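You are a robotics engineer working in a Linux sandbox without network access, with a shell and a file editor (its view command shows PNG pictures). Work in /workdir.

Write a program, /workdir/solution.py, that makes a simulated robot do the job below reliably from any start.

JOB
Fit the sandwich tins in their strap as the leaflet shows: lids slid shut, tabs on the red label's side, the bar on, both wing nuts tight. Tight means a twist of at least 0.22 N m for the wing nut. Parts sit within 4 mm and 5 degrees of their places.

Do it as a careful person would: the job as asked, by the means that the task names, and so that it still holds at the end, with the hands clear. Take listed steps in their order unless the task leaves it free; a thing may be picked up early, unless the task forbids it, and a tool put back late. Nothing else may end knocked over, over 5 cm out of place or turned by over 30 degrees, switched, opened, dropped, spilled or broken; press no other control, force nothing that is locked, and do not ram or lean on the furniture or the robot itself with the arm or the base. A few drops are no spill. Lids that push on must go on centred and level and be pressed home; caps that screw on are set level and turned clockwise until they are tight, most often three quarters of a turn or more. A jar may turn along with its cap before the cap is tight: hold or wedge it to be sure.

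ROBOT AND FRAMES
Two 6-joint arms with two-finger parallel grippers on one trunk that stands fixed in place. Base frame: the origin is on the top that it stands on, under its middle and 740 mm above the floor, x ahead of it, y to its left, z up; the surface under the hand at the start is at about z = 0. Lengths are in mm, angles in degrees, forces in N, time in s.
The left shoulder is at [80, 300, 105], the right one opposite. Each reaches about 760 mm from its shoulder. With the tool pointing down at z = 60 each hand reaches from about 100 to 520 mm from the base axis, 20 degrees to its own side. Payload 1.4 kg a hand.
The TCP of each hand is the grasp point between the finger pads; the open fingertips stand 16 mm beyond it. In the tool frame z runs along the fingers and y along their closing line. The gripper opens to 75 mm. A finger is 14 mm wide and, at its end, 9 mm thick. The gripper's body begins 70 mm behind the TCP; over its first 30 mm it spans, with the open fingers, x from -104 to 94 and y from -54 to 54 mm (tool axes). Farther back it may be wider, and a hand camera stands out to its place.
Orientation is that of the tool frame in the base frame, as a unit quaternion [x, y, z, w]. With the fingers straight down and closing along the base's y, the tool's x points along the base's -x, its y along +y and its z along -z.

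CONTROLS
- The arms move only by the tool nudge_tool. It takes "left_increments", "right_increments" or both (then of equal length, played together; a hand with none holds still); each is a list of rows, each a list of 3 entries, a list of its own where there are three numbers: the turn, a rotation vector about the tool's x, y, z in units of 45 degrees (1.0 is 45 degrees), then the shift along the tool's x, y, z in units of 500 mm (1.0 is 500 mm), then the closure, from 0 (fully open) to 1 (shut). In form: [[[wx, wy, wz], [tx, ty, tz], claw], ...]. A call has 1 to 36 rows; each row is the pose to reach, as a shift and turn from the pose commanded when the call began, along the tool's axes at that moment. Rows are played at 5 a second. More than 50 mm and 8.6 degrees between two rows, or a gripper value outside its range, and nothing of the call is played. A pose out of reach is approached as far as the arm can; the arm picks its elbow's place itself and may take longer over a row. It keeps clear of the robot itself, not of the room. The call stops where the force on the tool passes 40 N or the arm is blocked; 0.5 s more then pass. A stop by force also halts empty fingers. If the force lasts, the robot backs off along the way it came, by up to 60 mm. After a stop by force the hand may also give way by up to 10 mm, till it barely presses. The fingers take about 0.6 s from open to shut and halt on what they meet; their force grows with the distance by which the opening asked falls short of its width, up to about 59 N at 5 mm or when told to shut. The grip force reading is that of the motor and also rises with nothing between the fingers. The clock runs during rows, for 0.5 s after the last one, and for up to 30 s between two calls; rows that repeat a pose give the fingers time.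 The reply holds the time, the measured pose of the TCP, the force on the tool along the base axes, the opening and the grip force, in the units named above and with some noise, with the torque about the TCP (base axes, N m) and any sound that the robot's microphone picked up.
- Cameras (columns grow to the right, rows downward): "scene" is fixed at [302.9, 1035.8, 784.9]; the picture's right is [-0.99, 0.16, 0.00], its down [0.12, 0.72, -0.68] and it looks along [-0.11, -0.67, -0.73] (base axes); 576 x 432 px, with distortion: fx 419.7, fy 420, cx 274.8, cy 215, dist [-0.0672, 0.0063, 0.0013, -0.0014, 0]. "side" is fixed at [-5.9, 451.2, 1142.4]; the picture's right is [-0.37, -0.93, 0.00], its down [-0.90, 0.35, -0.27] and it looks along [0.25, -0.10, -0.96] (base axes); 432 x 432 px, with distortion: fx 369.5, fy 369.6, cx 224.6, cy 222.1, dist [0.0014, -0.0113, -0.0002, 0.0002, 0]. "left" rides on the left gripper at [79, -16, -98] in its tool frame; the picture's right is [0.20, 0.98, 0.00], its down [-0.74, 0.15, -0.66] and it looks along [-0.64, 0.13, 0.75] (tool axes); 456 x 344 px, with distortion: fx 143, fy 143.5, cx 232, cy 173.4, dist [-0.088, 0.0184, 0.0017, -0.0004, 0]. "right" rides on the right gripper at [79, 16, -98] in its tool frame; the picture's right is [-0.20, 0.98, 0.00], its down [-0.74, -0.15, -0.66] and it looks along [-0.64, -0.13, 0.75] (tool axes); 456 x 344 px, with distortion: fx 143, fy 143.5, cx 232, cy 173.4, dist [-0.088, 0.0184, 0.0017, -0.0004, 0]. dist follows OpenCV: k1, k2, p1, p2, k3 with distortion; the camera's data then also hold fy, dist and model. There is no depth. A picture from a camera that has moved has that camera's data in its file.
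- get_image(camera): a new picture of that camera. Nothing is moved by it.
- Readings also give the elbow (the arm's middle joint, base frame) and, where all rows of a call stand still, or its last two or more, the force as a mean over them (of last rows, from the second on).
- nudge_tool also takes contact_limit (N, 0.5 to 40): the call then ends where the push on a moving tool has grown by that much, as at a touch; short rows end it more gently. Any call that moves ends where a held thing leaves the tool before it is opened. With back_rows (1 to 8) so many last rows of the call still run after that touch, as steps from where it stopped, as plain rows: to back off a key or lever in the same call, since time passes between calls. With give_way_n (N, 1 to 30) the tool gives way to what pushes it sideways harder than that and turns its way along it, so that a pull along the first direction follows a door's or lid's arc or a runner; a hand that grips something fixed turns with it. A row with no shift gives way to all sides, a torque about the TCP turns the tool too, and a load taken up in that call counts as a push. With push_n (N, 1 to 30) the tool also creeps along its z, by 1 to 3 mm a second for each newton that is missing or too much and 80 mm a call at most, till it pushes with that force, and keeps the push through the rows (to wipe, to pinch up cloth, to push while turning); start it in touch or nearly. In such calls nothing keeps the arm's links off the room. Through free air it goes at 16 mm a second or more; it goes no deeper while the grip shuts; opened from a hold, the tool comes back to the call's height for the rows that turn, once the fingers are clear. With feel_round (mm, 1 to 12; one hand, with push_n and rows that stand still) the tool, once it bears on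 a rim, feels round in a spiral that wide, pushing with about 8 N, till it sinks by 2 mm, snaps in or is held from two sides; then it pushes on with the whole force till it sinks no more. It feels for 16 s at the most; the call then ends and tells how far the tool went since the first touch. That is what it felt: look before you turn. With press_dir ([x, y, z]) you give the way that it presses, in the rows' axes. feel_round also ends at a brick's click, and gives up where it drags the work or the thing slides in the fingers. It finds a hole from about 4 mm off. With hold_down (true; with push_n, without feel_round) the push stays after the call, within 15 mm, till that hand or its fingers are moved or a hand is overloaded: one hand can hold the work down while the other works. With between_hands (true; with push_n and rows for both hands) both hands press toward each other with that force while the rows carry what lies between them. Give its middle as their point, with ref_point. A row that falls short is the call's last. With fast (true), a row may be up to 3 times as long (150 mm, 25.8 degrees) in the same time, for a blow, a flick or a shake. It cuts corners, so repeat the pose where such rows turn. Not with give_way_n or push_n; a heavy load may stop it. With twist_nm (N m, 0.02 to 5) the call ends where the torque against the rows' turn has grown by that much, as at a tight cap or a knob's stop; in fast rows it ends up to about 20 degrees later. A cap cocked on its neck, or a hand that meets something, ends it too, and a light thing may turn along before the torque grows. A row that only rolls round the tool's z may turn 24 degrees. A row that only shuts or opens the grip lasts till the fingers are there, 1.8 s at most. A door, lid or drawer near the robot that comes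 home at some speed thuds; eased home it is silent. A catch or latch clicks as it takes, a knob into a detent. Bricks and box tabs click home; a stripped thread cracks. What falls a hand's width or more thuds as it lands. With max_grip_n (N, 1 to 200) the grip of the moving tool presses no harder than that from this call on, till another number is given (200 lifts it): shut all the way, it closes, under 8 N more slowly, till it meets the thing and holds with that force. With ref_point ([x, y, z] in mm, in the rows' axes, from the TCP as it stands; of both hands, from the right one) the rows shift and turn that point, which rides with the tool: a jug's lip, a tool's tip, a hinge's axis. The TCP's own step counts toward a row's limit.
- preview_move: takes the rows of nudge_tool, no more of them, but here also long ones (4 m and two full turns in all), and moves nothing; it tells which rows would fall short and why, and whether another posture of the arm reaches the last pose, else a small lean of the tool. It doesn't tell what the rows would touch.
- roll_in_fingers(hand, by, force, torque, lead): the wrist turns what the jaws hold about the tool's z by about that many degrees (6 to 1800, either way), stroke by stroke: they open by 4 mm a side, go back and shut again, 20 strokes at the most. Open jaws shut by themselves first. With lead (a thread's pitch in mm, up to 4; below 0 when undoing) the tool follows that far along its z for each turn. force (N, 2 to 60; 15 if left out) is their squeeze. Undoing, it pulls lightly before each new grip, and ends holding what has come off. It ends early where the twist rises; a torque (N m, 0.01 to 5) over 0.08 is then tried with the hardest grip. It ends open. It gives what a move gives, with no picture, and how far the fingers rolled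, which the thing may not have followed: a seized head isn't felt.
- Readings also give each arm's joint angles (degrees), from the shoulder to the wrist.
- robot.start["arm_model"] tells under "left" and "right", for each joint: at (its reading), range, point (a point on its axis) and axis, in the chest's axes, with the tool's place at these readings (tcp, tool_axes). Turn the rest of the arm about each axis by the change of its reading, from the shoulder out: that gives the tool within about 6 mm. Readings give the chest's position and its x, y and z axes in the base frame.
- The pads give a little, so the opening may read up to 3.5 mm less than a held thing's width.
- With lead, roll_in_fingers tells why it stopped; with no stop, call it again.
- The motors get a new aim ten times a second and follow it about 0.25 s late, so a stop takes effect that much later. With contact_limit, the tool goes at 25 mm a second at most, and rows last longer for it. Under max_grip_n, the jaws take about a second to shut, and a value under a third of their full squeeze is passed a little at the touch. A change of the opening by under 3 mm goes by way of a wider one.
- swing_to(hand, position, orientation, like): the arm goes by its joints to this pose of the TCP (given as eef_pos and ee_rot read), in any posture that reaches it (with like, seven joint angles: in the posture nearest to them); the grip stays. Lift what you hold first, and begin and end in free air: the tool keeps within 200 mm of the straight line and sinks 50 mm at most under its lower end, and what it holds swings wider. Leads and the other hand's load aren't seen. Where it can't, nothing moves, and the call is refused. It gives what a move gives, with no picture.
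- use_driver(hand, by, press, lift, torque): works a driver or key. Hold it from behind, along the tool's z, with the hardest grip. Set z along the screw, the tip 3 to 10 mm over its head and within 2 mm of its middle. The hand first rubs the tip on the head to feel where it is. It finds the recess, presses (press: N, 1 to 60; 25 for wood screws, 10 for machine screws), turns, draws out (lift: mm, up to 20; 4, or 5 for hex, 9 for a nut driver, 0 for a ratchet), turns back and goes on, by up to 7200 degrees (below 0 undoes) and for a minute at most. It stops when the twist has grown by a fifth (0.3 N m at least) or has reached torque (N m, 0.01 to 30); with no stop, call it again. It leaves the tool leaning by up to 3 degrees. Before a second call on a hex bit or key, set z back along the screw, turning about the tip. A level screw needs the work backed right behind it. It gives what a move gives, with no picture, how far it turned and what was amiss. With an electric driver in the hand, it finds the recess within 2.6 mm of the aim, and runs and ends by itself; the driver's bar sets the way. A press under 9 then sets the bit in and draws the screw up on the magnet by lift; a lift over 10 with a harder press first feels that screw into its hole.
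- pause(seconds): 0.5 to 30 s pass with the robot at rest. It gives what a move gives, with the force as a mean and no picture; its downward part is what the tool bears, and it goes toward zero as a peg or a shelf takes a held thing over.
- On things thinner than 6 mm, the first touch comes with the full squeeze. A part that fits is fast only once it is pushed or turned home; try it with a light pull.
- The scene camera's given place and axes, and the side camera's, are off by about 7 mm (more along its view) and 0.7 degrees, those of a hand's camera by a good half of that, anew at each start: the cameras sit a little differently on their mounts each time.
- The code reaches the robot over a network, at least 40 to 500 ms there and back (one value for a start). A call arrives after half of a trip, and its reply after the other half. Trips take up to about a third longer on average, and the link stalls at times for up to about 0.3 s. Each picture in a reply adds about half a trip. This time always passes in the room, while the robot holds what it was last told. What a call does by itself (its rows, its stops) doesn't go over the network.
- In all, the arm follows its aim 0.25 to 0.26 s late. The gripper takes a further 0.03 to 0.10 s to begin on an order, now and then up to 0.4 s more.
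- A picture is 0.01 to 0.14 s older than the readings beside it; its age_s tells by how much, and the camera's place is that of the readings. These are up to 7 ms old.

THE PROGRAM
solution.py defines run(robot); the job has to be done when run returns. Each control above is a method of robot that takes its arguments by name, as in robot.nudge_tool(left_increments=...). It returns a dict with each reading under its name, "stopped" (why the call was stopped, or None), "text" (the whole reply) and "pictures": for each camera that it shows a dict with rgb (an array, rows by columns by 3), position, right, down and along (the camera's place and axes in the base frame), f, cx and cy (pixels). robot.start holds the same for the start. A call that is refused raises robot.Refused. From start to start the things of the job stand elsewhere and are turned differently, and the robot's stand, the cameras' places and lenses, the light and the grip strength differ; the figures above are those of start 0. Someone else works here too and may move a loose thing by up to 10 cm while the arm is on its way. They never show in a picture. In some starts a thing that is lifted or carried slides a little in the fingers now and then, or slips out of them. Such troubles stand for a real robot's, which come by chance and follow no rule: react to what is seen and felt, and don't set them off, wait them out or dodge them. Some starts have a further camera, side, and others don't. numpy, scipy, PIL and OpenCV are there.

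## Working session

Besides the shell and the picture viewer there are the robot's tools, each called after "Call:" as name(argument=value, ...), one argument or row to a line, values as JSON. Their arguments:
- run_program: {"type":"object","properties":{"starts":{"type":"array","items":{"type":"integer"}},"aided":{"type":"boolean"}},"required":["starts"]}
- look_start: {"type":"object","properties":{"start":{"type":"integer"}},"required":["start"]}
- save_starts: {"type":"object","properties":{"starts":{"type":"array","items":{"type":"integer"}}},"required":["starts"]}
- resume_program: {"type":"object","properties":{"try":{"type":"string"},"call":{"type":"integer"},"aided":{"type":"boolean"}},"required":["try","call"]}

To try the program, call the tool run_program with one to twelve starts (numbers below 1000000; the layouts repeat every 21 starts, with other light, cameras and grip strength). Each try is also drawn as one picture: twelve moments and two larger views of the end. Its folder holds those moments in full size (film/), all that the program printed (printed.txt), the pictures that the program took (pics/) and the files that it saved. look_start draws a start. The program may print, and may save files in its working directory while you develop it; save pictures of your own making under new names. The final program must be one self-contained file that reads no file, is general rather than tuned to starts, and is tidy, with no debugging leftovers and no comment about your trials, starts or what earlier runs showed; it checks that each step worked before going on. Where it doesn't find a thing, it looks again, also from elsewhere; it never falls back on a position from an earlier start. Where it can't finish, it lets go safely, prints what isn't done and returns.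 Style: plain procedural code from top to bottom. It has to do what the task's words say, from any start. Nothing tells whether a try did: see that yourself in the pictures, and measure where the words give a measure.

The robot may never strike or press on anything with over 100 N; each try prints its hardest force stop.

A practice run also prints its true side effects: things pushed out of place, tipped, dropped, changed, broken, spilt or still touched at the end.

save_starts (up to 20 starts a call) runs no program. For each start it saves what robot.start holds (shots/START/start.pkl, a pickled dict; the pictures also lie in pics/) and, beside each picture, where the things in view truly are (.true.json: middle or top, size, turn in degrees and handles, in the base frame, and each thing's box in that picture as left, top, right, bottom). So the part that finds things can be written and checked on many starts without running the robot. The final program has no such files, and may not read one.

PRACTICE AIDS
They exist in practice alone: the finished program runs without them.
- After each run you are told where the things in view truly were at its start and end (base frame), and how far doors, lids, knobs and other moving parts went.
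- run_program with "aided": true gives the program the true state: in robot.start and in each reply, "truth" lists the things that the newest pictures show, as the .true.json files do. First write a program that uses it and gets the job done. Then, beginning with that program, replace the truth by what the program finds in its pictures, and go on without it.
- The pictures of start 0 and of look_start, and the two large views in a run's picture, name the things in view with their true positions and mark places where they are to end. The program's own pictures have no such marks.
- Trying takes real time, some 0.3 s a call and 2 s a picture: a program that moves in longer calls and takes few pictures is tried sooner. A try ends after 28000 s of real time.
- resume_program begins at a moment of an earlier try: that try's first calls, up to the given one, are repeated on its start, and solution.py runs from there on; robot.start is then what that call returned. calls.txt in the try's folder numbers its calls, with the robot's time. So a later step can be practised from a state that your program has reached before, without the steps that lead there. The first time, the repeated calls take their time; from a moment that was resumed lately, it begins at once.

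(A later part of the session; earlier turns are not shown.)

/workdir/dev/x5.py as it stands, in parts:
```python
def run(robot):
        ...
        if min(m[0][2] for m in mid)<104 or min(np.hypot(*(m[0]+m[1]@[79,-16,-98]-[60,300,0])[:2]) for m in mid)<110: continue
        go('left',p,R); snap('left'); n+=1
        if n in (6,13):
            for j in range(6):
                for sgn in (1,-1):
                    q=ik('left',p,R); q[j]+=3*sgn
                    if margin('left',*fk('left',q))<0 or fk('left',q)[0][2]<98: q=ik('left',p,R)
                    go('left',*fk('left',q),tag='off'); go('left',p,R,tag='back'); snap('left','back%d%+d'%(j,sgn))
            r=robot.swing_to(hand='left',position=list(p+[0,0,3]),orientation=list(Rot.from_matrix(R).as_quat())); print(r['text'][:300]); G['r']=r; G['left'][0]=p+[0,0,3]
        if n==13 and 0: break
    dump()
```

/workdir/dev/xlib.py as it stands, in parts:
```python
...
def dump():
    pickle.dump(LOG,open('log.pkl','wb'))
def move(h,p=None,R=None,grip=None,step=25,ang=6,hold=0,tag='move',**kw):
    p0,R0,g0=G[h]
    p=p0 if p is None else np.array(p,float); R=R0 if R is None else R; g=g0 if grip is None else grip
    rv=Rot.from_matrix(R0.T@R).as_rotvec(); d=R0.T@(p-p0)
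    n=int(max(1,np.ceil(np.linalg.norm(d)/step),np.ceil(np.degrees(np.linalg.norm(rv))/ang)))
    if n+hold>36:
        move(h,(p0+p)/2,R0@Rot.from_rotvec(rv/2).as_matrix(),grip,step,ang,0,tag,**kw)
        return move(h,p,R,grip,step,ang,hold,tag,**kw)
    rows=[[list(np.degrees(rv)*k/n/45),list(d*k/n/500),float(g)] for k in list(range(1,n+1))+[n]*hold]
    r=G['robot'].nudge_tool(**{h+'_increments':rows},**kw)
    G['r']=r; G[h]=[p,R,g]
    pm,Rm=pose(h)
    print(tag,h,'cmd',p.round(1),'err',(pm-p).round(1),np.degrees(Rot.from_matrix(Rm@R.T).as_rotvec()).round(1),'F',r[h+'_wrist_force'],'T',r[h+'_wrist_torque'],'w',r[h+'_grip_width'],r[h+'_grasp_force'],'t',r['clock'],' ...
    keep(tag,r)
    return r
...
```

View /workdir/view/a.png

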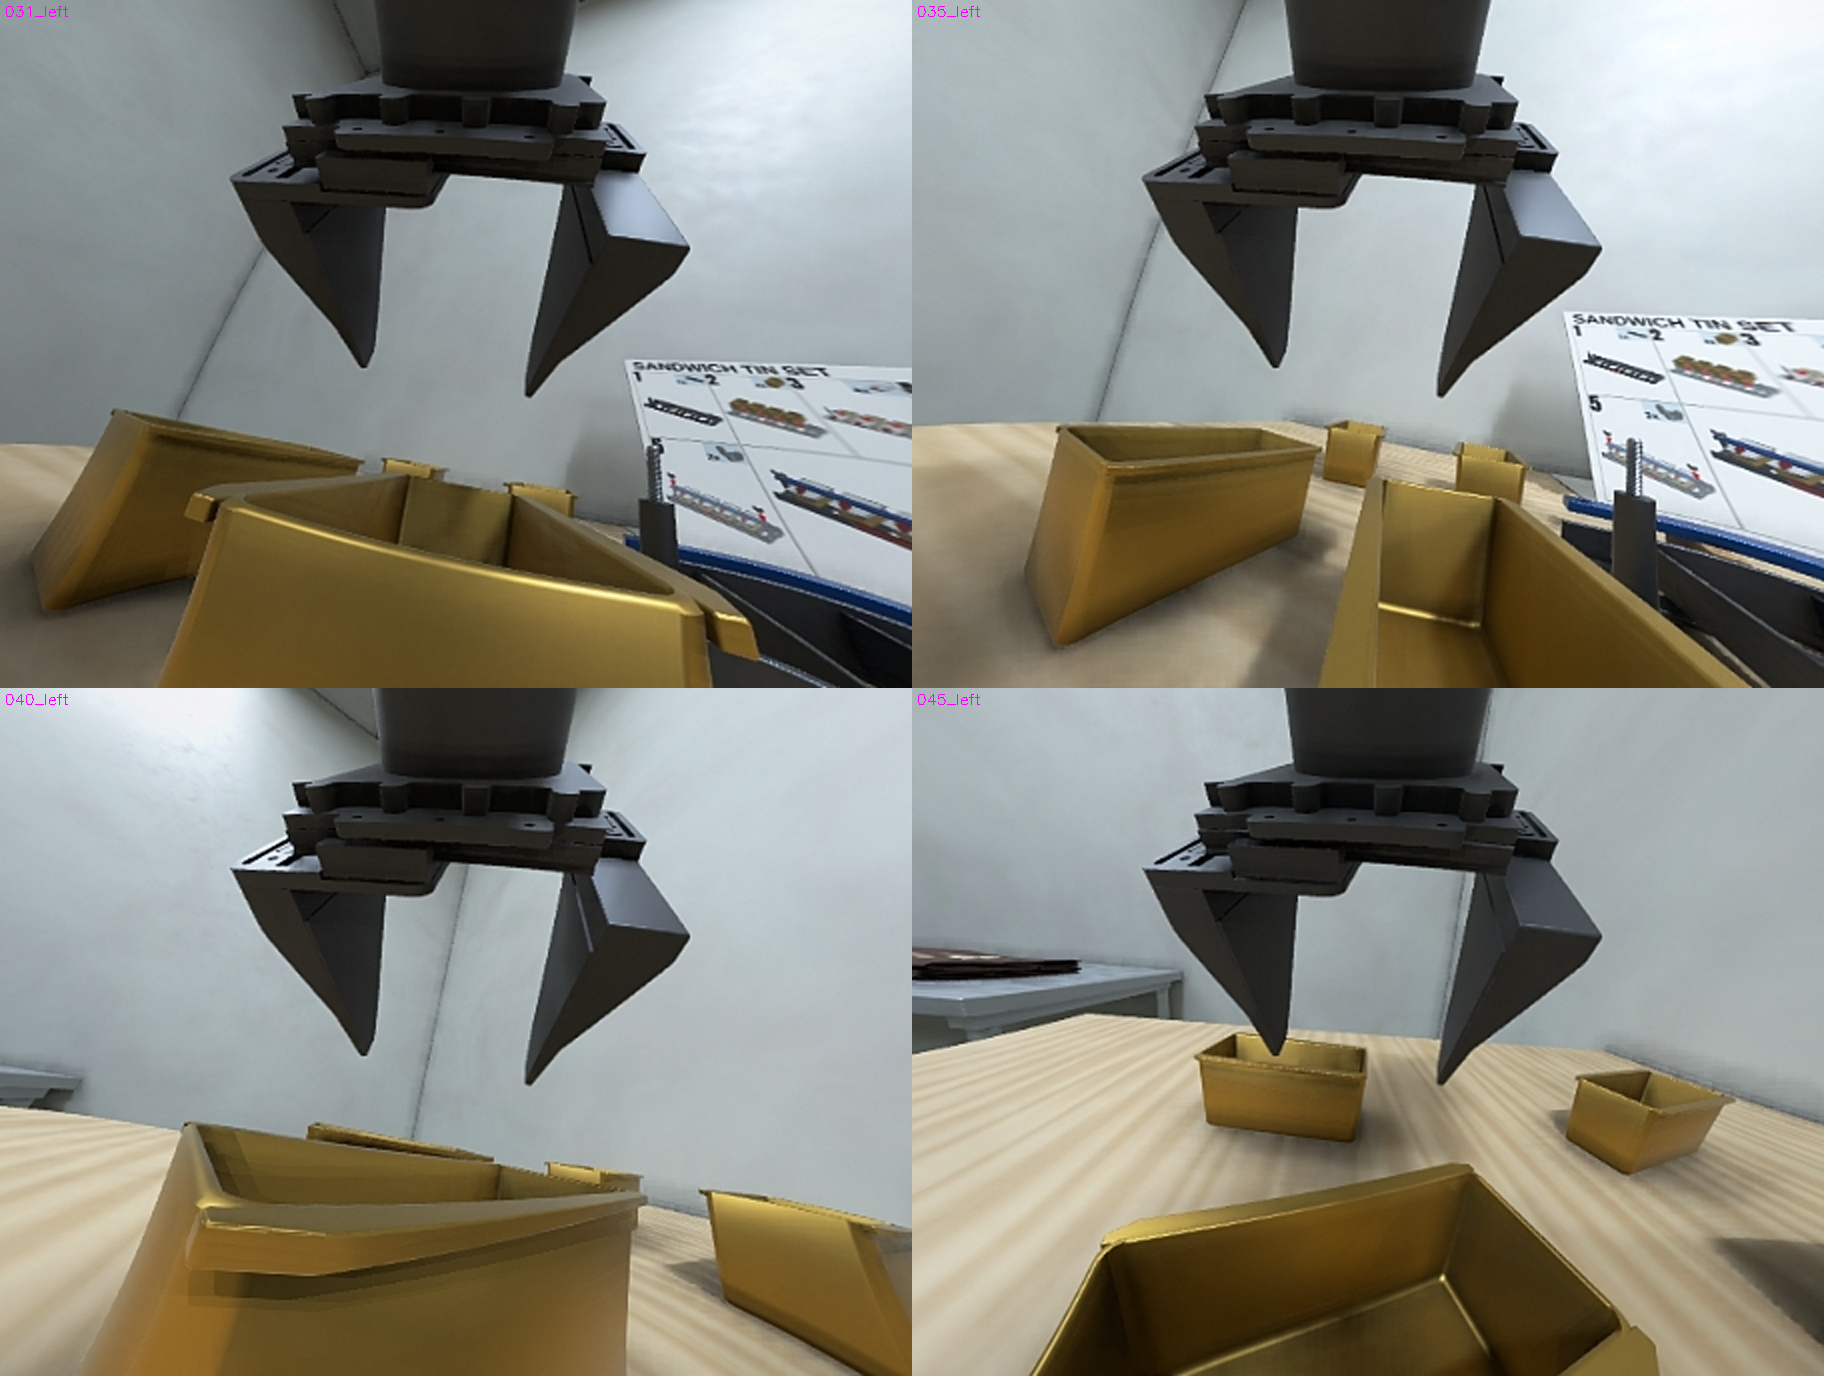

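View /workdir/view/b.png

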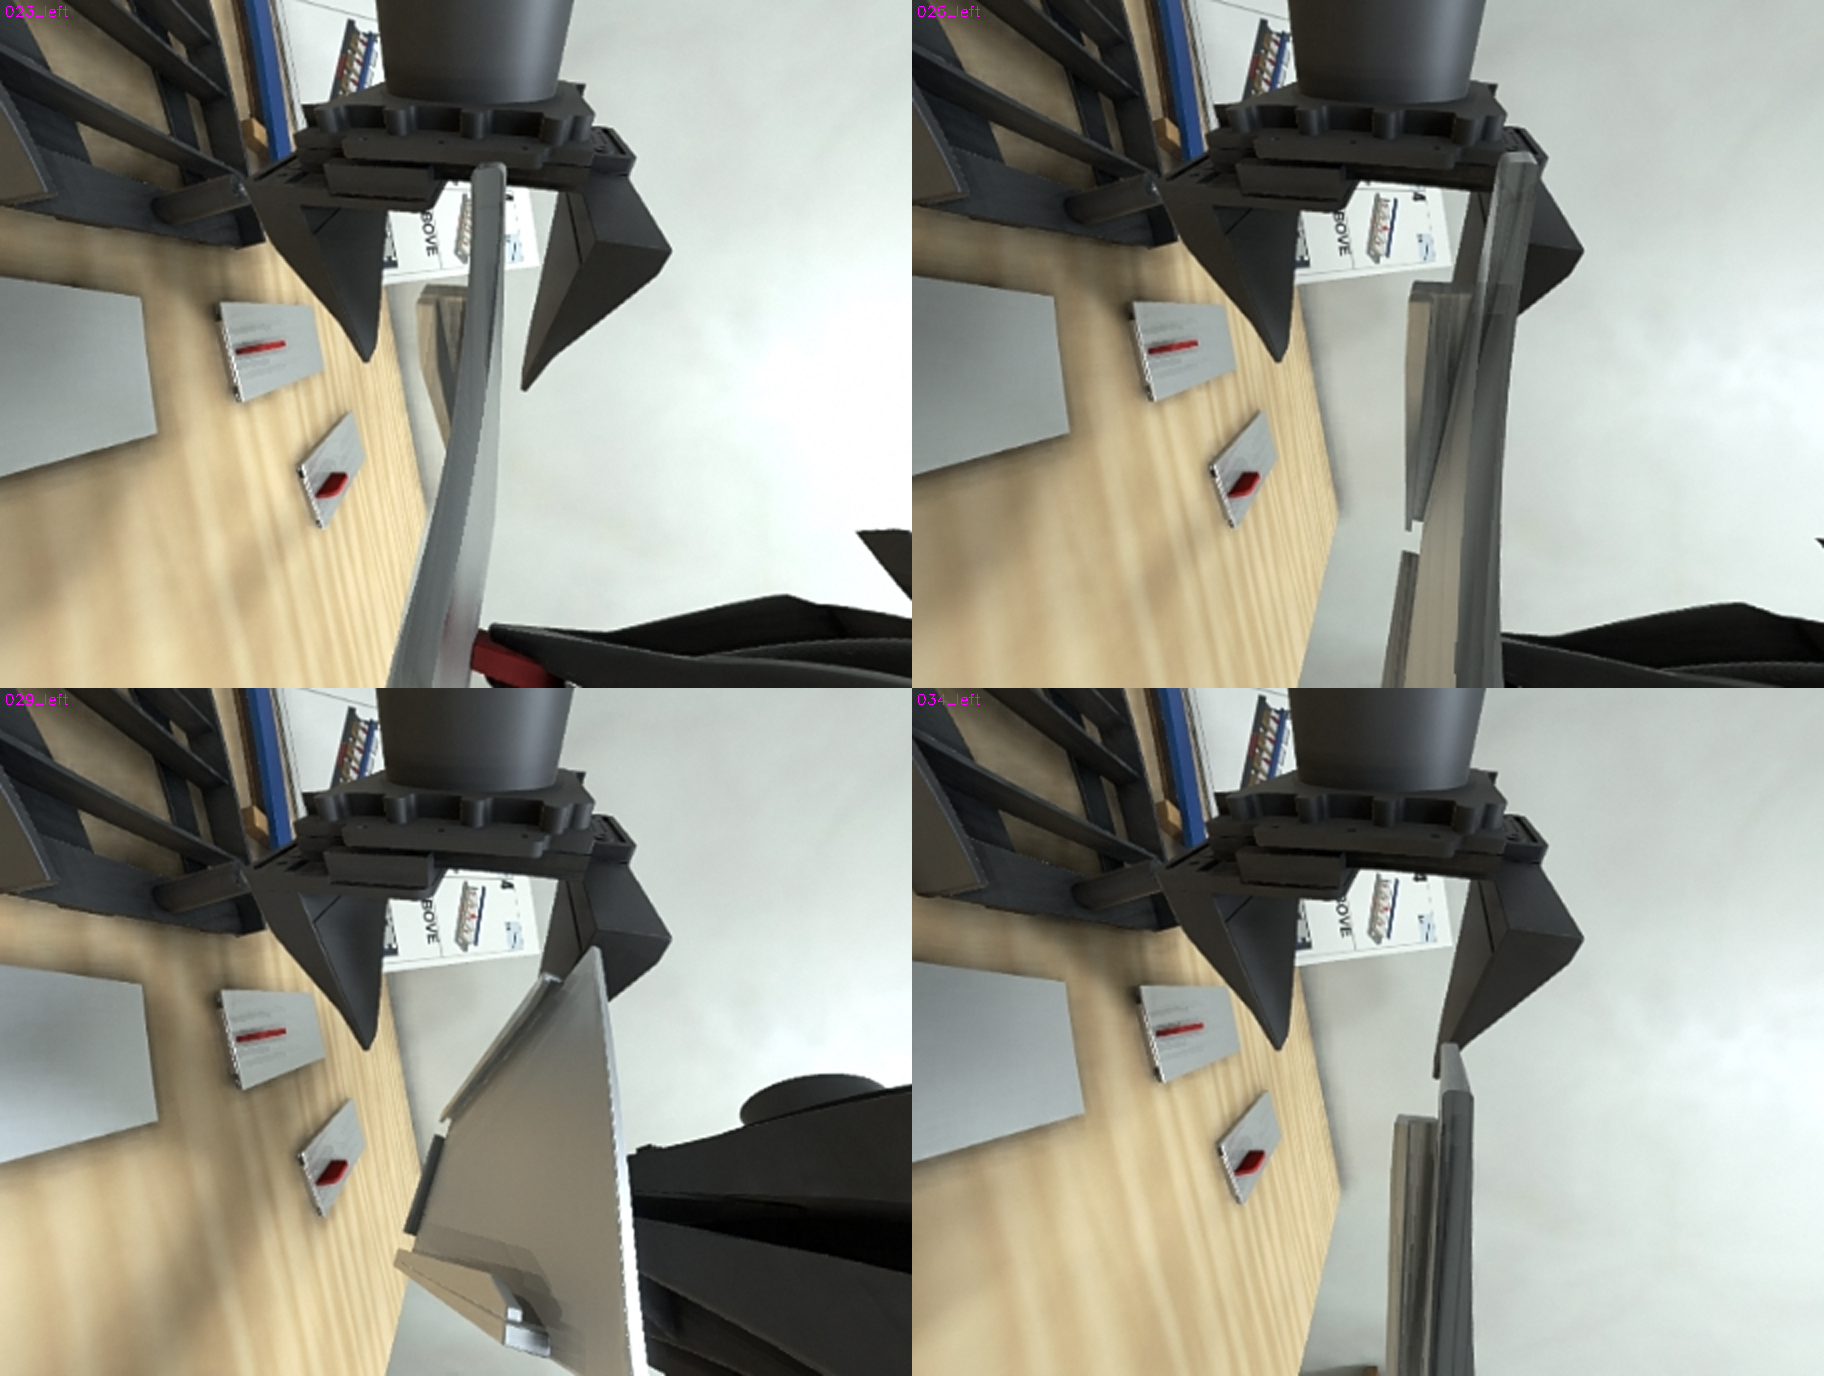

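View /workdir/view/c.png

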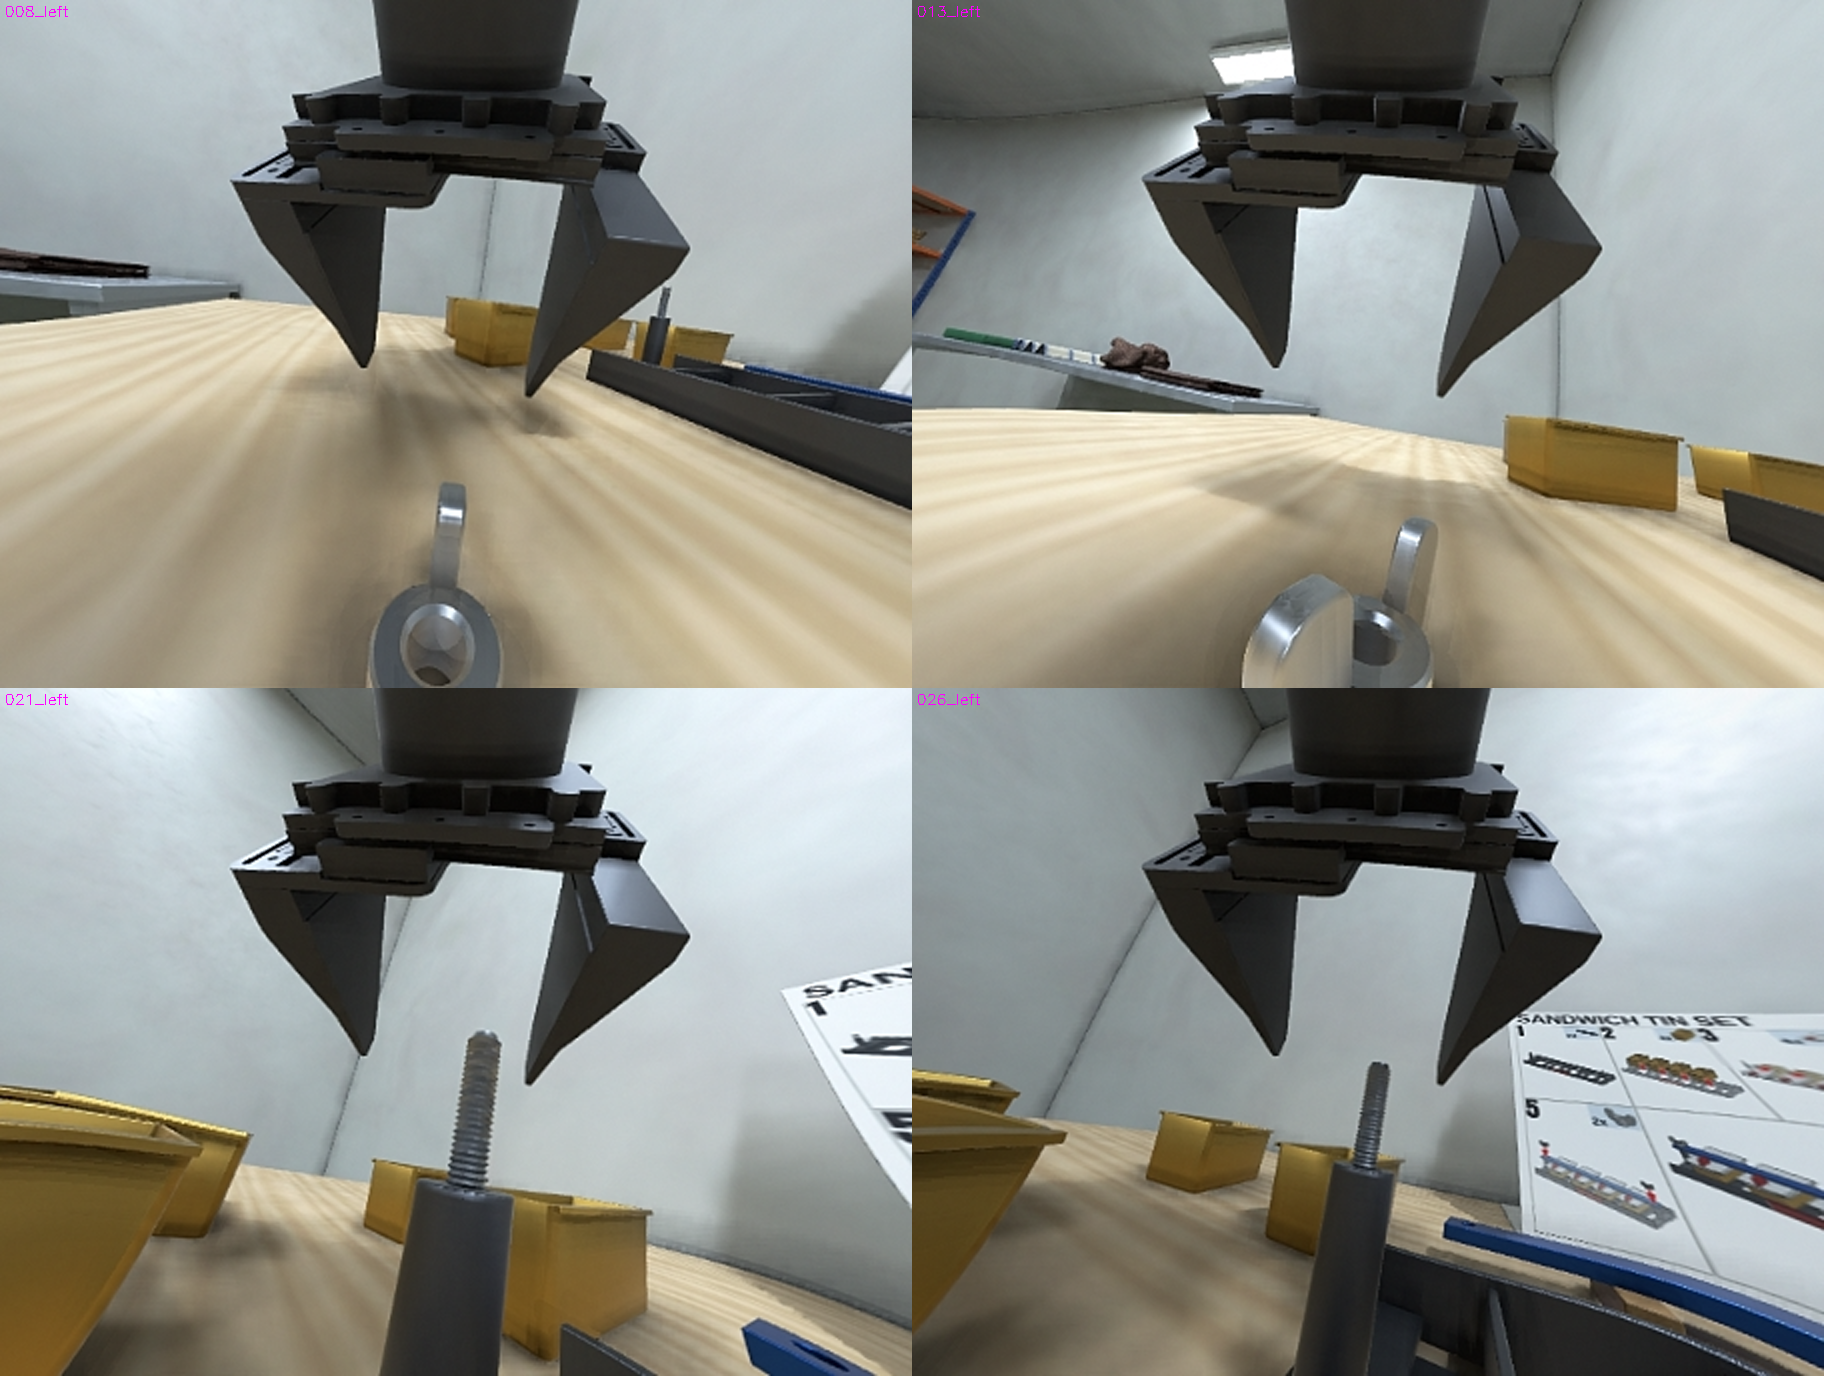

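```bash
cd /workdir; cat > dev/vis0.py <<'EOF'
import numpy as np, cv2, pickle
from scipy.spatial import ConvexHull
from scipy.spatial.transform import Rotation as Rot
def rz(a): return Rot.from_euler('z',a,degrees=True).as_matrix()
def frame(p,R=np.eye(3)):
    T=np.eye(4); T[:3,:3]=R; T[:3,3]=p; return T
def inv(T): return frame(-T[:3,:3].T@T[:3,3],T[:3,:3].T)
def app(T,P): return P@T[:3,:3].T+T[:3,3]
def twist(v): return frame(v[:3],Rot.from_rotvec(np.radians(v[3:])).as_matrix())
def untwist(T): return np.r_[T[:3,3],np.degrees(Rot.from_matrix(T[:3,:3]).as_rotvec())]
def camera_of(pic): return frame(pic['position'],Rot.from_matrix(np.array([pic['right'],pic['down'],pic['along']]).T).as_matrix())
def solid(points,paint,use=True):
    P=np.array(points,float); hull=ConvexHull(P); eq=hull.equations; edges=[]
    for f,(tri,near) in enumerate(zip(hull.simplices,hull.neighbors)):
        for k,g in enumerate(near):
            if g>f and eq[f,:3]@eq[g,:3]<.99999:
                a,b=np.delete(tri,k); edges.append(np.r_[a,b,eq[f,:3],eq[g,:3]])
    _,i=np.unique(eq.round(5),axis=0,return_index=True)
    E=np.array(edges); mid=P.mean(0)
    return dict(P=P,planes=eq[i],ends=E[:,:2].astype(int),n0=E[:,2:5],n1=E[:,5:8],paint=paint,use=use,mid=mid,rad=np.linalg.norm(P-mid,axis=1).max())
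def boxp(x0,x1,y0,y1,z0,z1): return [(x,y,z) for x in(x0,x1) for y in(y0,y1) for z in(z0,z1)]
def cylp(x,y,rings,n=16): return [(x+r*np.cos(a),y+r*np.sin(a),z) for r,z in rings for a in np.arange(n)*2*np.pi/n]
def project(pic,Q):
    k1,k2,p1,p2,_=pic['dist']; z=np.maximum(Q[...,2],1e-3); x,y=Q[...,0]/z,Q[...,1]/z; r=x*x+y*y; g=1+k1*r+k2*r*r
    return np.stack([pic['f']*(x*g+2*p1*x*y+p2*(r+2*x*x))+pic['cx'],pic['fy']*(y*g+p1*(r+2*y*y)+2*p2*x*y)+pic['cy']],-1)
def rays(pic,uv):
    K=np.array([[pic['f'],0,pic['cx']],[0,pic['fy'],pic['cy']],[0,0,1.]])
    xy=cv2.undistortPointsIter(np.array(uv,float).reshape(-1,1,2),K,np.array(pic['dist'],float),None,None,(3,40,1e-6))[:,0]
    return np.c_[xy,np.ones(len(xy))]
def cast(scene,D):
    """scene: list of (solids, T camera<-thing); D: rays with z=1"""
    depth=np.full(len(D),1e4); paint=np.zeros(len(D),int); normal=np.zeros((len(D),3)); U=D/np.linalg.norm(D,axis=1)[:,None]
    for solids,T in scene:
        R=T[:3,:3]; o=-R.T@T[:3,3]
        for s in solids:
            c=R@s['mid']+T[:3,3]; h=c@c-s['rad']**2
            i=np.flatnonzero(U@c>np.sqrt(h)) if h>0 else np.arange(len(D))
            if not len(i): continue
            N=s['planes'][:,:3]; den=D[i]@(R@N.T); t=-(N@o+s['planes'][:,3])/np.where(np.abs(den)<1e-12,1e-12,den)
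            tin=np.where(den<0,t,-1e9); k=tin.argmax(1); a=tin.max(1); b=np.where(den>=0,t,1e9).min(1)
            hit=(a<b)&(a>0)&(a<depth[i]); j=i[hit]
            depth[j]=a[hit]; paint[j]=s['paint']; normal[j]=N[k[hit]]@R.T
    return depth,paint,normal
def samples(pic,scene,which,gap=3.):
    H,W=pic['rgb'].shape[:2]; out=[]
    for w in which:
        solids,T=scene[w]; o=-T[:3,:3].T@T[:3,3]
        for si,s in enumerate(solids):
            if not s['use']: continue
            A,B=s['P'][s['ends'][:,0]],s['P'][s['ends'][:,1]]
            f0,f1=((o-A)*s['n0']).sum(1)>0,((o-A)*s['n1']).sum(1)>0
            keep=(f0!=f1)|(f0&f1&((s['n0']*s['n1']).sum(1)<.6))
            for e in np.flatnonzero(keep):
                t=np.linspace(0,1,25); Q=app(T,A[e]+t[:,None]*(B[e]-A[e])); uv=np.clip(project(pic,Q),-5,[W+5,H+5])
                L=np.r_[0,np.cumsum(np.linalg.norm(np.diff(uv,axis=0),axis=1)*(Q[1:,2]>5)+1e-6)]
                n=int(L[-1]/gap+.6)
                if n:
                    t=np.interp((np.arange(n)+.5)/n*L[-1],L,t); X=A[e]+t[:,None]*(B[e]-A[e]); d=(B[e]-A[e])/np.linalg.norm(B[e]-A[e])
                    out.append(np.c_[X,app(T,X),np.tile(T[:3,:3]@d,(n,1)),np.tile([w,si,*s['ends'][e]],(n,1)),t])
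    if not out: return None
    S=np.vstack(out); uv=project(pic,S[:,3:6])
    ok=(S[:,5]>5)&(uv[:,0]>3)&(uv[:,0]<W-4)&(uv[:,1]>3)&(uv[:,1]<H-4); S,uv=S[ok],uv[ok]
    if not len(S): return None
    Q=S[:,3:6]; tan=project(pic,Q+.01*S[:,6:9])-uv; tan/=np.linalg.norm(tan,axis=1)[:,None]+1e-12; nor=np.c_[-tan[:,1],tan[:,0]]
    offs=np.array([-2.5,-.15,.15,2.5]); n=len(S)
    depth,paint,normal=cast(scene,rays(pic,(uv[:,None]+offs[:,None]*nor[:,None]).reshape(-1,2)))
    depth,paint,normal=depth.reshape(n,4),paint.reshape(n,4),normal.reshape(n,4,3)
    near=depth[:,1:3].min(1); seen=np.abs(near-Q[:,2])<.6+.008*Q[:,2]
    def differ(a,b): return (paint[:,a]!=paint[:,b])|((paint[:,a]>0)&((normal[:,a]*normal[:,b]).sum(1)<.6))
    ok=seen&differ(1,2)
    return {k:v[ok] for k,v in dict(X=S[:,:3],Q=Q,uv=uv,nor=nor,thing=S[:,9].astype(int),sid=S[:,10].astype(int),ends=S[:,11:13].astype(int),t=S[:,13],paint=paint,alone=~differ(0,1)&~differ(2,3)).items()}
def prep(pic):
    im=cv2.cvtColor(np.asarray(pic['rgb'],np.float32)/255,cv2.COLOR_RGB2YCrCb)*np.float32([255,400,400])
    pic['ycc']=cv2.GaussianBlur(im,(0,0),.5)
def peaks(pic,S,reach,K=3):
    s=np.arange(-reach-1,reach+1.01,.5); tan=np.c_[S['nor'][:,1],-S['nor'][:,0]]; prof=0
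    for a in(-1,0,1):
        P=(S['uv'][:,None]+s[:,None]*S['nor'][:,None]+a*tan[:,None]).astype(np.float32)
        prof=prof+cv2.remap(pic['ycc'],P[...,0],P[...,1],cv2.INTER_CUBIC,borderMode=cv2.BORDER_REPLICATE)/3
    g=np.linalg.norm(prof[:,2:]-prof[:,:-2],axis=2); s=s[2:-2]
    a,b,c=g[:,:-2],g[:,1:-1],g[:,2:]
    strength=np.where((b>a)&(b>=c),b,0); pos=s+.25*(a-c)/np.minimum(a-2*b+c,-1e-6)
    k=np.argsort(-strength,1)[:,:K]
    return np.take_along_axis(pos,k,1),np.take_along_axis(strength,k,1)
def dres(pic,S):
    Q=S['Q']; return np.stack([((project(pic,Q+.01*e)-S['uv'])*S['nor']).sum(1)/.01 for e in np.eye(3)],1)
def draw(pic,S,off=None,sc=3,name=None,box=None):
    im=cv2.resize(np.ascontiguousarray(pic['rgb'][...,::-1]),None,fx=sc,fy=sc,interpolation=cv2.INTER_CUBIC)
    if S is not None:
      for i,u in enumerate(S['uv']):
        col=(0,255,0) if off is None or abs(off[i])<.7 else (0,0,255)
        if S['paint'][i,1]==S['paint'][i,2]: col=(255,200,0) if col[1] else (255,0,255)
        cv2.circle(im,tuple(int(x*16) for x in (u+.5)*sc-.5),14,col,-1,cv2.LINE_AA,4)
    if box: im=im[box[1]*sc:box[3]*sc,box[0]*sc:box[2]*sc]
    im=np.ascontiguousarray(im[::-1,::-1])
    if name: cv2.putText(im,str(name),(4,16),0,.5,(255,0,255),1)
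    return im
def mont(ims,cols,out):
    h=max(i.shape[0] for i in ims); w=max(i.shape[1] for i in ims)
    ims=[cv2.copyMakeBorder(i,0,h-i.shape[0],0,w-i.shape[1],0) for i in ims]
    while len(ims)%cols: ims.append(np.zeros_like(ims[0]))
    cv2.imwrite('/workdir/view/'+out+'.png',np.vstack([np.hstack(ims[r:r+cols]) for r in range(0,len(ims),cols)]))
def loadlog(run,cam='left'):
    L=pickle.load(open('/workdir/runs/%s/log.pkl'%run,'rb')); out=[]; last=None
    for tag,r,cmd in L:
        if 'left_eef_pos' in r: last=r
        if cam in r.get('pictures',{}):
            p=dict(r['pictures'][cam]); p.update(tag=tag,read=last,cmd=cmd,truth=r.get('truth')); prep(p); out.append(p)
    return out
EOF
cat > dev/models0.py <<'EOF'
from vis0 import *
DARK,RED,BRASS,GREY,BLUE,STEEL,HAND=1,2,3,4,5,6,7
SD=dict(wi=51,wo=53,wh=22,L=192,pitch=78,pin=25.5,pout=27.5,dh=18,s0=20,s1=42,sh=2,e0=166,e1=192,eh=2,py=180,pr=7,ph=53,sr=3,lw=40,lo=53.5,lh=22.5)
def strap_pts(d):
    g=d.get; o=[]
    for s in(-1,1):
        o+=[(boxp(s*d['wi'],s*d['wo'],-d['L'],d['L'],0,d['wh']),DARK),(boxp(s*d['s0'],s*d['s1'],-d['e1'],d['e1'],0,d['sh']),DARK),
            (boxp(-d['wi'],d['wi'],s*d['e0'],s*d['e1'],0,d['eh']),DARK),(cylp(0,s*d['py'],[(d['pr'],0),(d['pr'],d['ph'])]),DARK),
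            (cylp(0,s*d['py'],[(d['sr'],50),(d['sr'],75),(2,77)]),STEEL)]
        for k in(-1.5,-.5,.5,1.5): o.append((boxp(-d['wi'],d['wi'],k*d['pitch']+s*d['pin'],k*d['pitch']+s*d['pout'],0,d['dh']),DARK))
    o.append((boxp(-d['lo'],-d['wi']+.2,-d['lw'],d['lw'],1,d['lh']),RED))
    return o
def build(pts): return [solid(*p) for p in pts]
EOF
cat > dev/m1.py <<'EOF'
from models0 import *
V=loadlog('009_start0'); st=[t for t in V[0]['truth'] if t['name']=='tin strap'][0]
Tw=frame(st['centre'][:2]+[0],rz(st['yaw']+90)); M=build(strap_pts(SD))
print(len(V),[v['tag'] for v in V])
ims=[]
for v in V[7:11]:
    S=samples(v,[(M,inv(camera_of(v))@Tw)],[0]); ims.append(draw(v,S,sc=2))
mont(ims,2,'a')
EOF
cd dev; time python m1.py
```

```text
57 ['start', 'finger', 'finger', 'finger', 'finger', 'finger', 'finger', 'pic', 'pic', 'pic', 'pic', 'pic', 'pic', 'back0+1', 'back0-1', 'back1+1', 'back1-1', 'back2+1', 'back2-1', 'back3+1', 'back3-1', 'back4+1', 'back4-1', 'back5+1', 'back5-1', 'pic', 'pic', 'pic', 'pic', 'pic', 'pic', 'pic', 'back0+1', 'back0-1', 'back1+1', 'back1-1', 'back2+1', 'back2-1', 'back3+1', 'back3-1', 'back4+1', 'back4-1', 'back5+1', 'back5-1', 'pic', 'pic', 'pic', 'pic', 'pic', 'pic', 'pic', 'pic', 'pic', 'pic', 'pic', 'pic', 'pic']
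real	0m2.383s
user	0m2.005s
sys	0m0.395s
```

View /workdir/view/a.png

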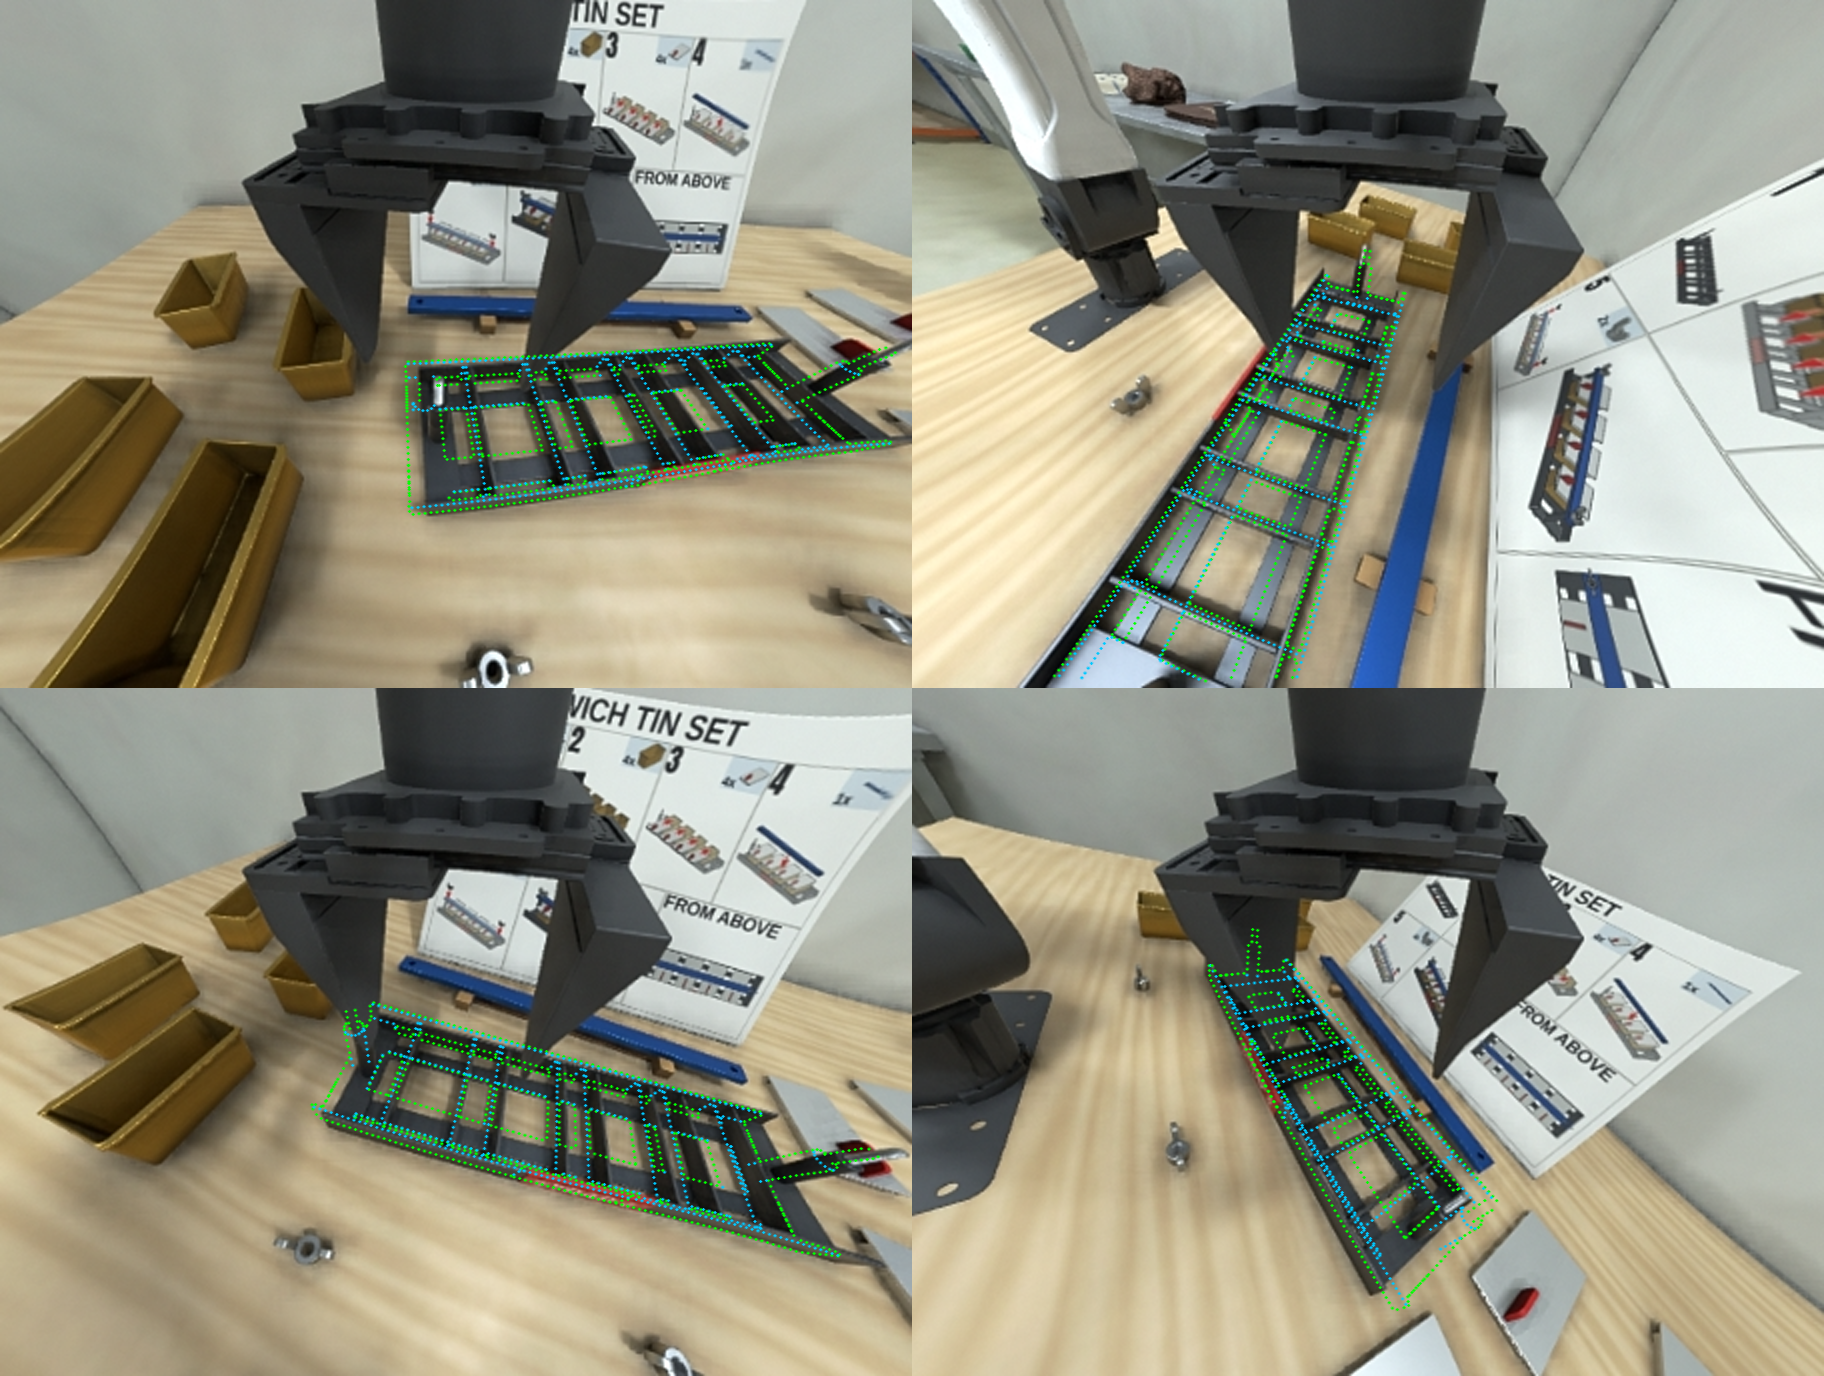

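```bash
cd /workdir/dev; cat > meas.py <<'EOF'
from models0 import *
def handmask(V,grow=3):
    A=np.array([v['rgb'].astype(np.float32).max(2) for v in V]); m=(np.percentile(A,60,axis=0)<115)
    n,lab=cv2.connectedComponents(m.astype(np.uint8)); m=lab==lab[335,225]
    m=cv2.morphologyEx(m.astype(np.uint8),cv2.MORPH_CLOSE,np.ones((9,9),np.uint8))
    cs,_=cv2.findContours(m,cv2.RETR_EXTERNAL,cv2.CHAIN_APPROX_NONE); cv2.drawContours(m,cs,-1,1,-1)
    return cv2.dilate(m,np.ones((2*grow+1,2*grow+1),np.uint8))>0
def measure(v,M,T,reach,extra=[]):
    S=samples(v,[(M,T)]+extra,[0])
    if S is None: return None
    u=S['uv'].round().astype(int); ok=~v['mask'][u[:,1],u[:,0]]
    S={k:x[ok] for k,x in S.items()}
    if not ok.any(): return None
    S['pos'],S['str']=peaks(v,S,reach); G=dres(v,S)@T[:3,:3]
    S['J']=np.c_[G,np.radians(np.cross(S['X'],G))]
    S['w']=np.where(S['paint'][:,1]!=S['paint'][:,2],1,.25)*np.where(S['alone'],1,.4)
    return S
def soft(S,pred,sig):
    e=S['pos']-pred[:,None]; l=np.minimum(S['str']/12,1)**2*np.sqrt(S['str']/(S['str'].max(1,keepdims=True)+1e-6))*np.exp(-.5*(e/sig)**2); tot=l.sum(1)
    return (l*e).sum(1)/(tot+1e-9),S['w']*tot/(tot+.15)
def fitpose(v,M,T,stages=((12,(7,5,3.5,2.5)),(6,(2.5,1.8,1.2)),(3,(1,.7))),prior=(8,8,8,3,3,3)):
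    tot=np.zeros(6)
    for reach,sigs in stages:
        S=measure(v,M,T,reach); x=np.zeros(6)
        if S is None: return T,None
        for sig in sigs:
            for it in range(4):
                e,w=soft(S,S['J']@x,sig); w=w/sig**2/4; Pi=1/np.array(prior,float)**2
                x+=np.linalg.solve((S['J'].T*w)@S['J']+np.diag(Pi),S['J'].T@(w*e)-Pi*(x+tot))
        T=T@twist(x); tot+=x
    S['e'],w=soft(S,S['J']@x,.7); S['fit']=w.sum()/S['w'].sum(); S['e'][w<.3*S['w']]=9
    return T,S
def fitdims(V,pts,d,free,sigs=(2,1.5,1,1,.7,.7),prior=3.):
    d=dict(d); d0=dict(d)
    for sig in sigs:
        P0=pts(d); M=build(P0); dP=[[(np.array(b[0],float)-np.array(a[0],float))/.01 for a,b in zip(P0,pts({**d,k:d[k]+.01}))] for k in free]
        SS=[]
        for v in V:
            S=measure(v,M,v['T'],4)
            if S is None: continue
            Jd=np.zeros((len(S['t']),len(free)))
            for si in np.unique(S['sid']):
                i=S['sid']==si; t=S['t'][i,None]
                for k in range(len(free)): Jd[i,k]=((dP[k][si][S['ends'][i,0]]*(1-t)+dP[k][si][S['ends'][i,1]]*t)*S['J'][i,:3]).sum(1)
            S['Jd']=Jd; S['x']=np.zeros(6); SS.append((v,S))
        y=np.zeros(len(free))
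        for it in range(5):
            H=np.eye(len(free))/prior**2; b=-(y+[d[k]-d0[k] for k in free])/prior**2; keep=[]
            for v,S in SS:
                e,w=soft(S,S['J']@S['x']+S['Jd']@y,sig); w=w/sig**2/4
                A=np.linalg.inv((S['J'].T*w)@S['J']+np.eye(6)*.1); B=(S['J'].T*w)@S['Jd']; a=S['J'].T@(w*e)
                H=H+(S['Jd'].T*w)@S['Jd']-B.T@A@B; b=b+S['Jd'].T@(w*e)-B.T@A@a; keep.append((A,B,a))
            dy=np.linalg.solve(H,b); y+=dy
            for (v,S),(A,B,a) in zip(SS,keep): S['x']+=A@(a-B@dy)
        for v,S in SS: v['T']=v['T']@twist(S['x'])
        for k,x in zip(free,y): d[k]+=x
    sd=np.sqrt(np.diag(np.linalg.inv(H)))
    print(', '.join('%s=%.2f(%.2f)'%(k,d[k],s) for k,s in zip(free,sd)))
    return d
EOF
cat > m2.py <<'EOF'
from meas import *
import time
V=[]
for run in('009_start0','009_start4'):
    W=loadlog(run); st=[t for t in W[0]['truth'] if t['name']=='tin strap'][0]
    Tw=frame(st['centre'][:2]+[0],rz(st['yaw']+90)); W=[v for v in W if v['tag']=='pic']; m=handmask(W)
    for v in W: v['mask']=m; v['T']=v['T0']=inv(camera_of(v))@Tw
    V+=W
d=dict(SD,s0=24,s1=40,e0=160)
for rnd in range(3):
    M=build(strap_pts(d)); t=time.time()
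    for v in V: v['T'],v['S']=fitpose(v,M,v['T0']); 
    f=np.array([v['S']['fit'] for v in V]); print(f.round(2),time.time()-t)
    good=[v for v in V if v['S']['fit']>np.median(f)*.9]
    d=fitdims(good,strap_pts,d,[k for k in d if k not in('L',)])
pickle.dump(d,open('sd.pkl','wb'))
M=build(strap_pts(d)); ims=[]
for v in V[:4]:
    T,S=fitpose(v,M,v['T0']); ims.append(draw(v,S,S['e'],sc=2))
mont(ims,2,'a')
EOF
time python m2.py
```

```text
[0.64 0.65 0.63 0.79 0.63 0.71 0.74 0.68 0.6  0.71 0.69 0.65 0.76 0.61
 0.59 0.7  0.49 0.71 0.61 0.65 0.7  0.58 0.63 0.79 0.67 0.75 0.72 0.72
 0.73 0.74 0.55 0.71 0.7  0.8  0.77 0.74 0.68 0.77 0.59 0.72 0.69 0.75
 0.61 0.62 0.67 0.56 0.65 0.71 0.7  0.52 0.57 0.73] 18.590795040130615
wi=50.13(0.09), wo=52.72(0.08), wh=23.06(0.18), pitch=82.60(0.10), pin=24.62(0.07), pout=26.18(0.08), dh=17.52(0.18), s0=21.84(0.07), s1=38.34(0.08), sh=1.50(0.19), e0=168.78(0.21), e1=192.83(0.22), eh=4.50(0.24), py=180.39(0.22), pr=6.90(0.10), ph=52.00(0.30), sr=1.50(0.27), lw=42.14(1.18), lo=49.87(0.18), lh=23.72(0.41)
[0.61 0.59 0.67 0.82 0.82 0.82 0.82 0.83 0.81 0.82 0.83 0.71 0.84 0.79
 0.79 0.79 0.81 0.82 0.82 0.71 0.79 0.61 0.83 0.84 0.84 0.84 0.83 0.81
 0.83 0.84 0.83 0.82 0.82 0.84 0.84 0.8  0.84 0.81 0.81 0.83 0.83 0.83
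 0.82 0.81 0.82 0.77 0.82 0.83 0.8  0.8  0.8  0.83] 19.268730401992798
wi=49.88(0.06), wo=52.85(0.06), wh=22.74(0.15), pitch=82.76(0.08), pin=25.92(0.06), pout=24.99(0.05), dh=17.99(0.13), s0=21.85(0.04), s1=38.03(0.06), sh=1.51(0.15), e0=169.14(0.17), e1=192.96(0.19), eh=4.88(0.20), py=180.32(0.19), pr=6.88(0.07), ph=52.41(0.24), sr=0.39(0.22), lw=41.34(0.75), lo=49.62(0.11), lh=23.33(0.30)
[0.61 0.58 0.83 0.81 0.82 0.82 0.82 0.82 0.82 0.82 0.82 0.71 0.84 0.8
 0.8  0.8  0.8  0.81 0.82 0.72 0.79 0.76 0.82 0.83 0.84 0.84 0.83 0.82
 0.83 0.84 0.82 0.81 0.82 0.84 0.84 0.82 0.84 0.8  0.82 0.83 0.83 0.83
 0.82 0.82 0.82 0.78 0.82 0.83 0.79 0.81 0.8  0.83] 15.85376262664795
wi=49.88(0.06), wo=52.86(0.06), wh=22.76(0.14), pitch=82.76(0.08), pin=25.06(0.05), pout=25.83(0.06), dh=18.12(0.13), s0=21.86(0.04), s1=38.04(0.05), sh=1.51(0.15), e0=169.13(0.17), e1=192.96(0.19), eh=4.92(0.19), py=180.29(0.19), pr=6.88(0.07), ph=52.46(0.23), sr=-0.02(0.22), lw=41.70(0.60), lo=49.60(0.11), lh=23.28(0.28)
real	2m43.345s
user	2m41.919s
sys	0m0.405s
```

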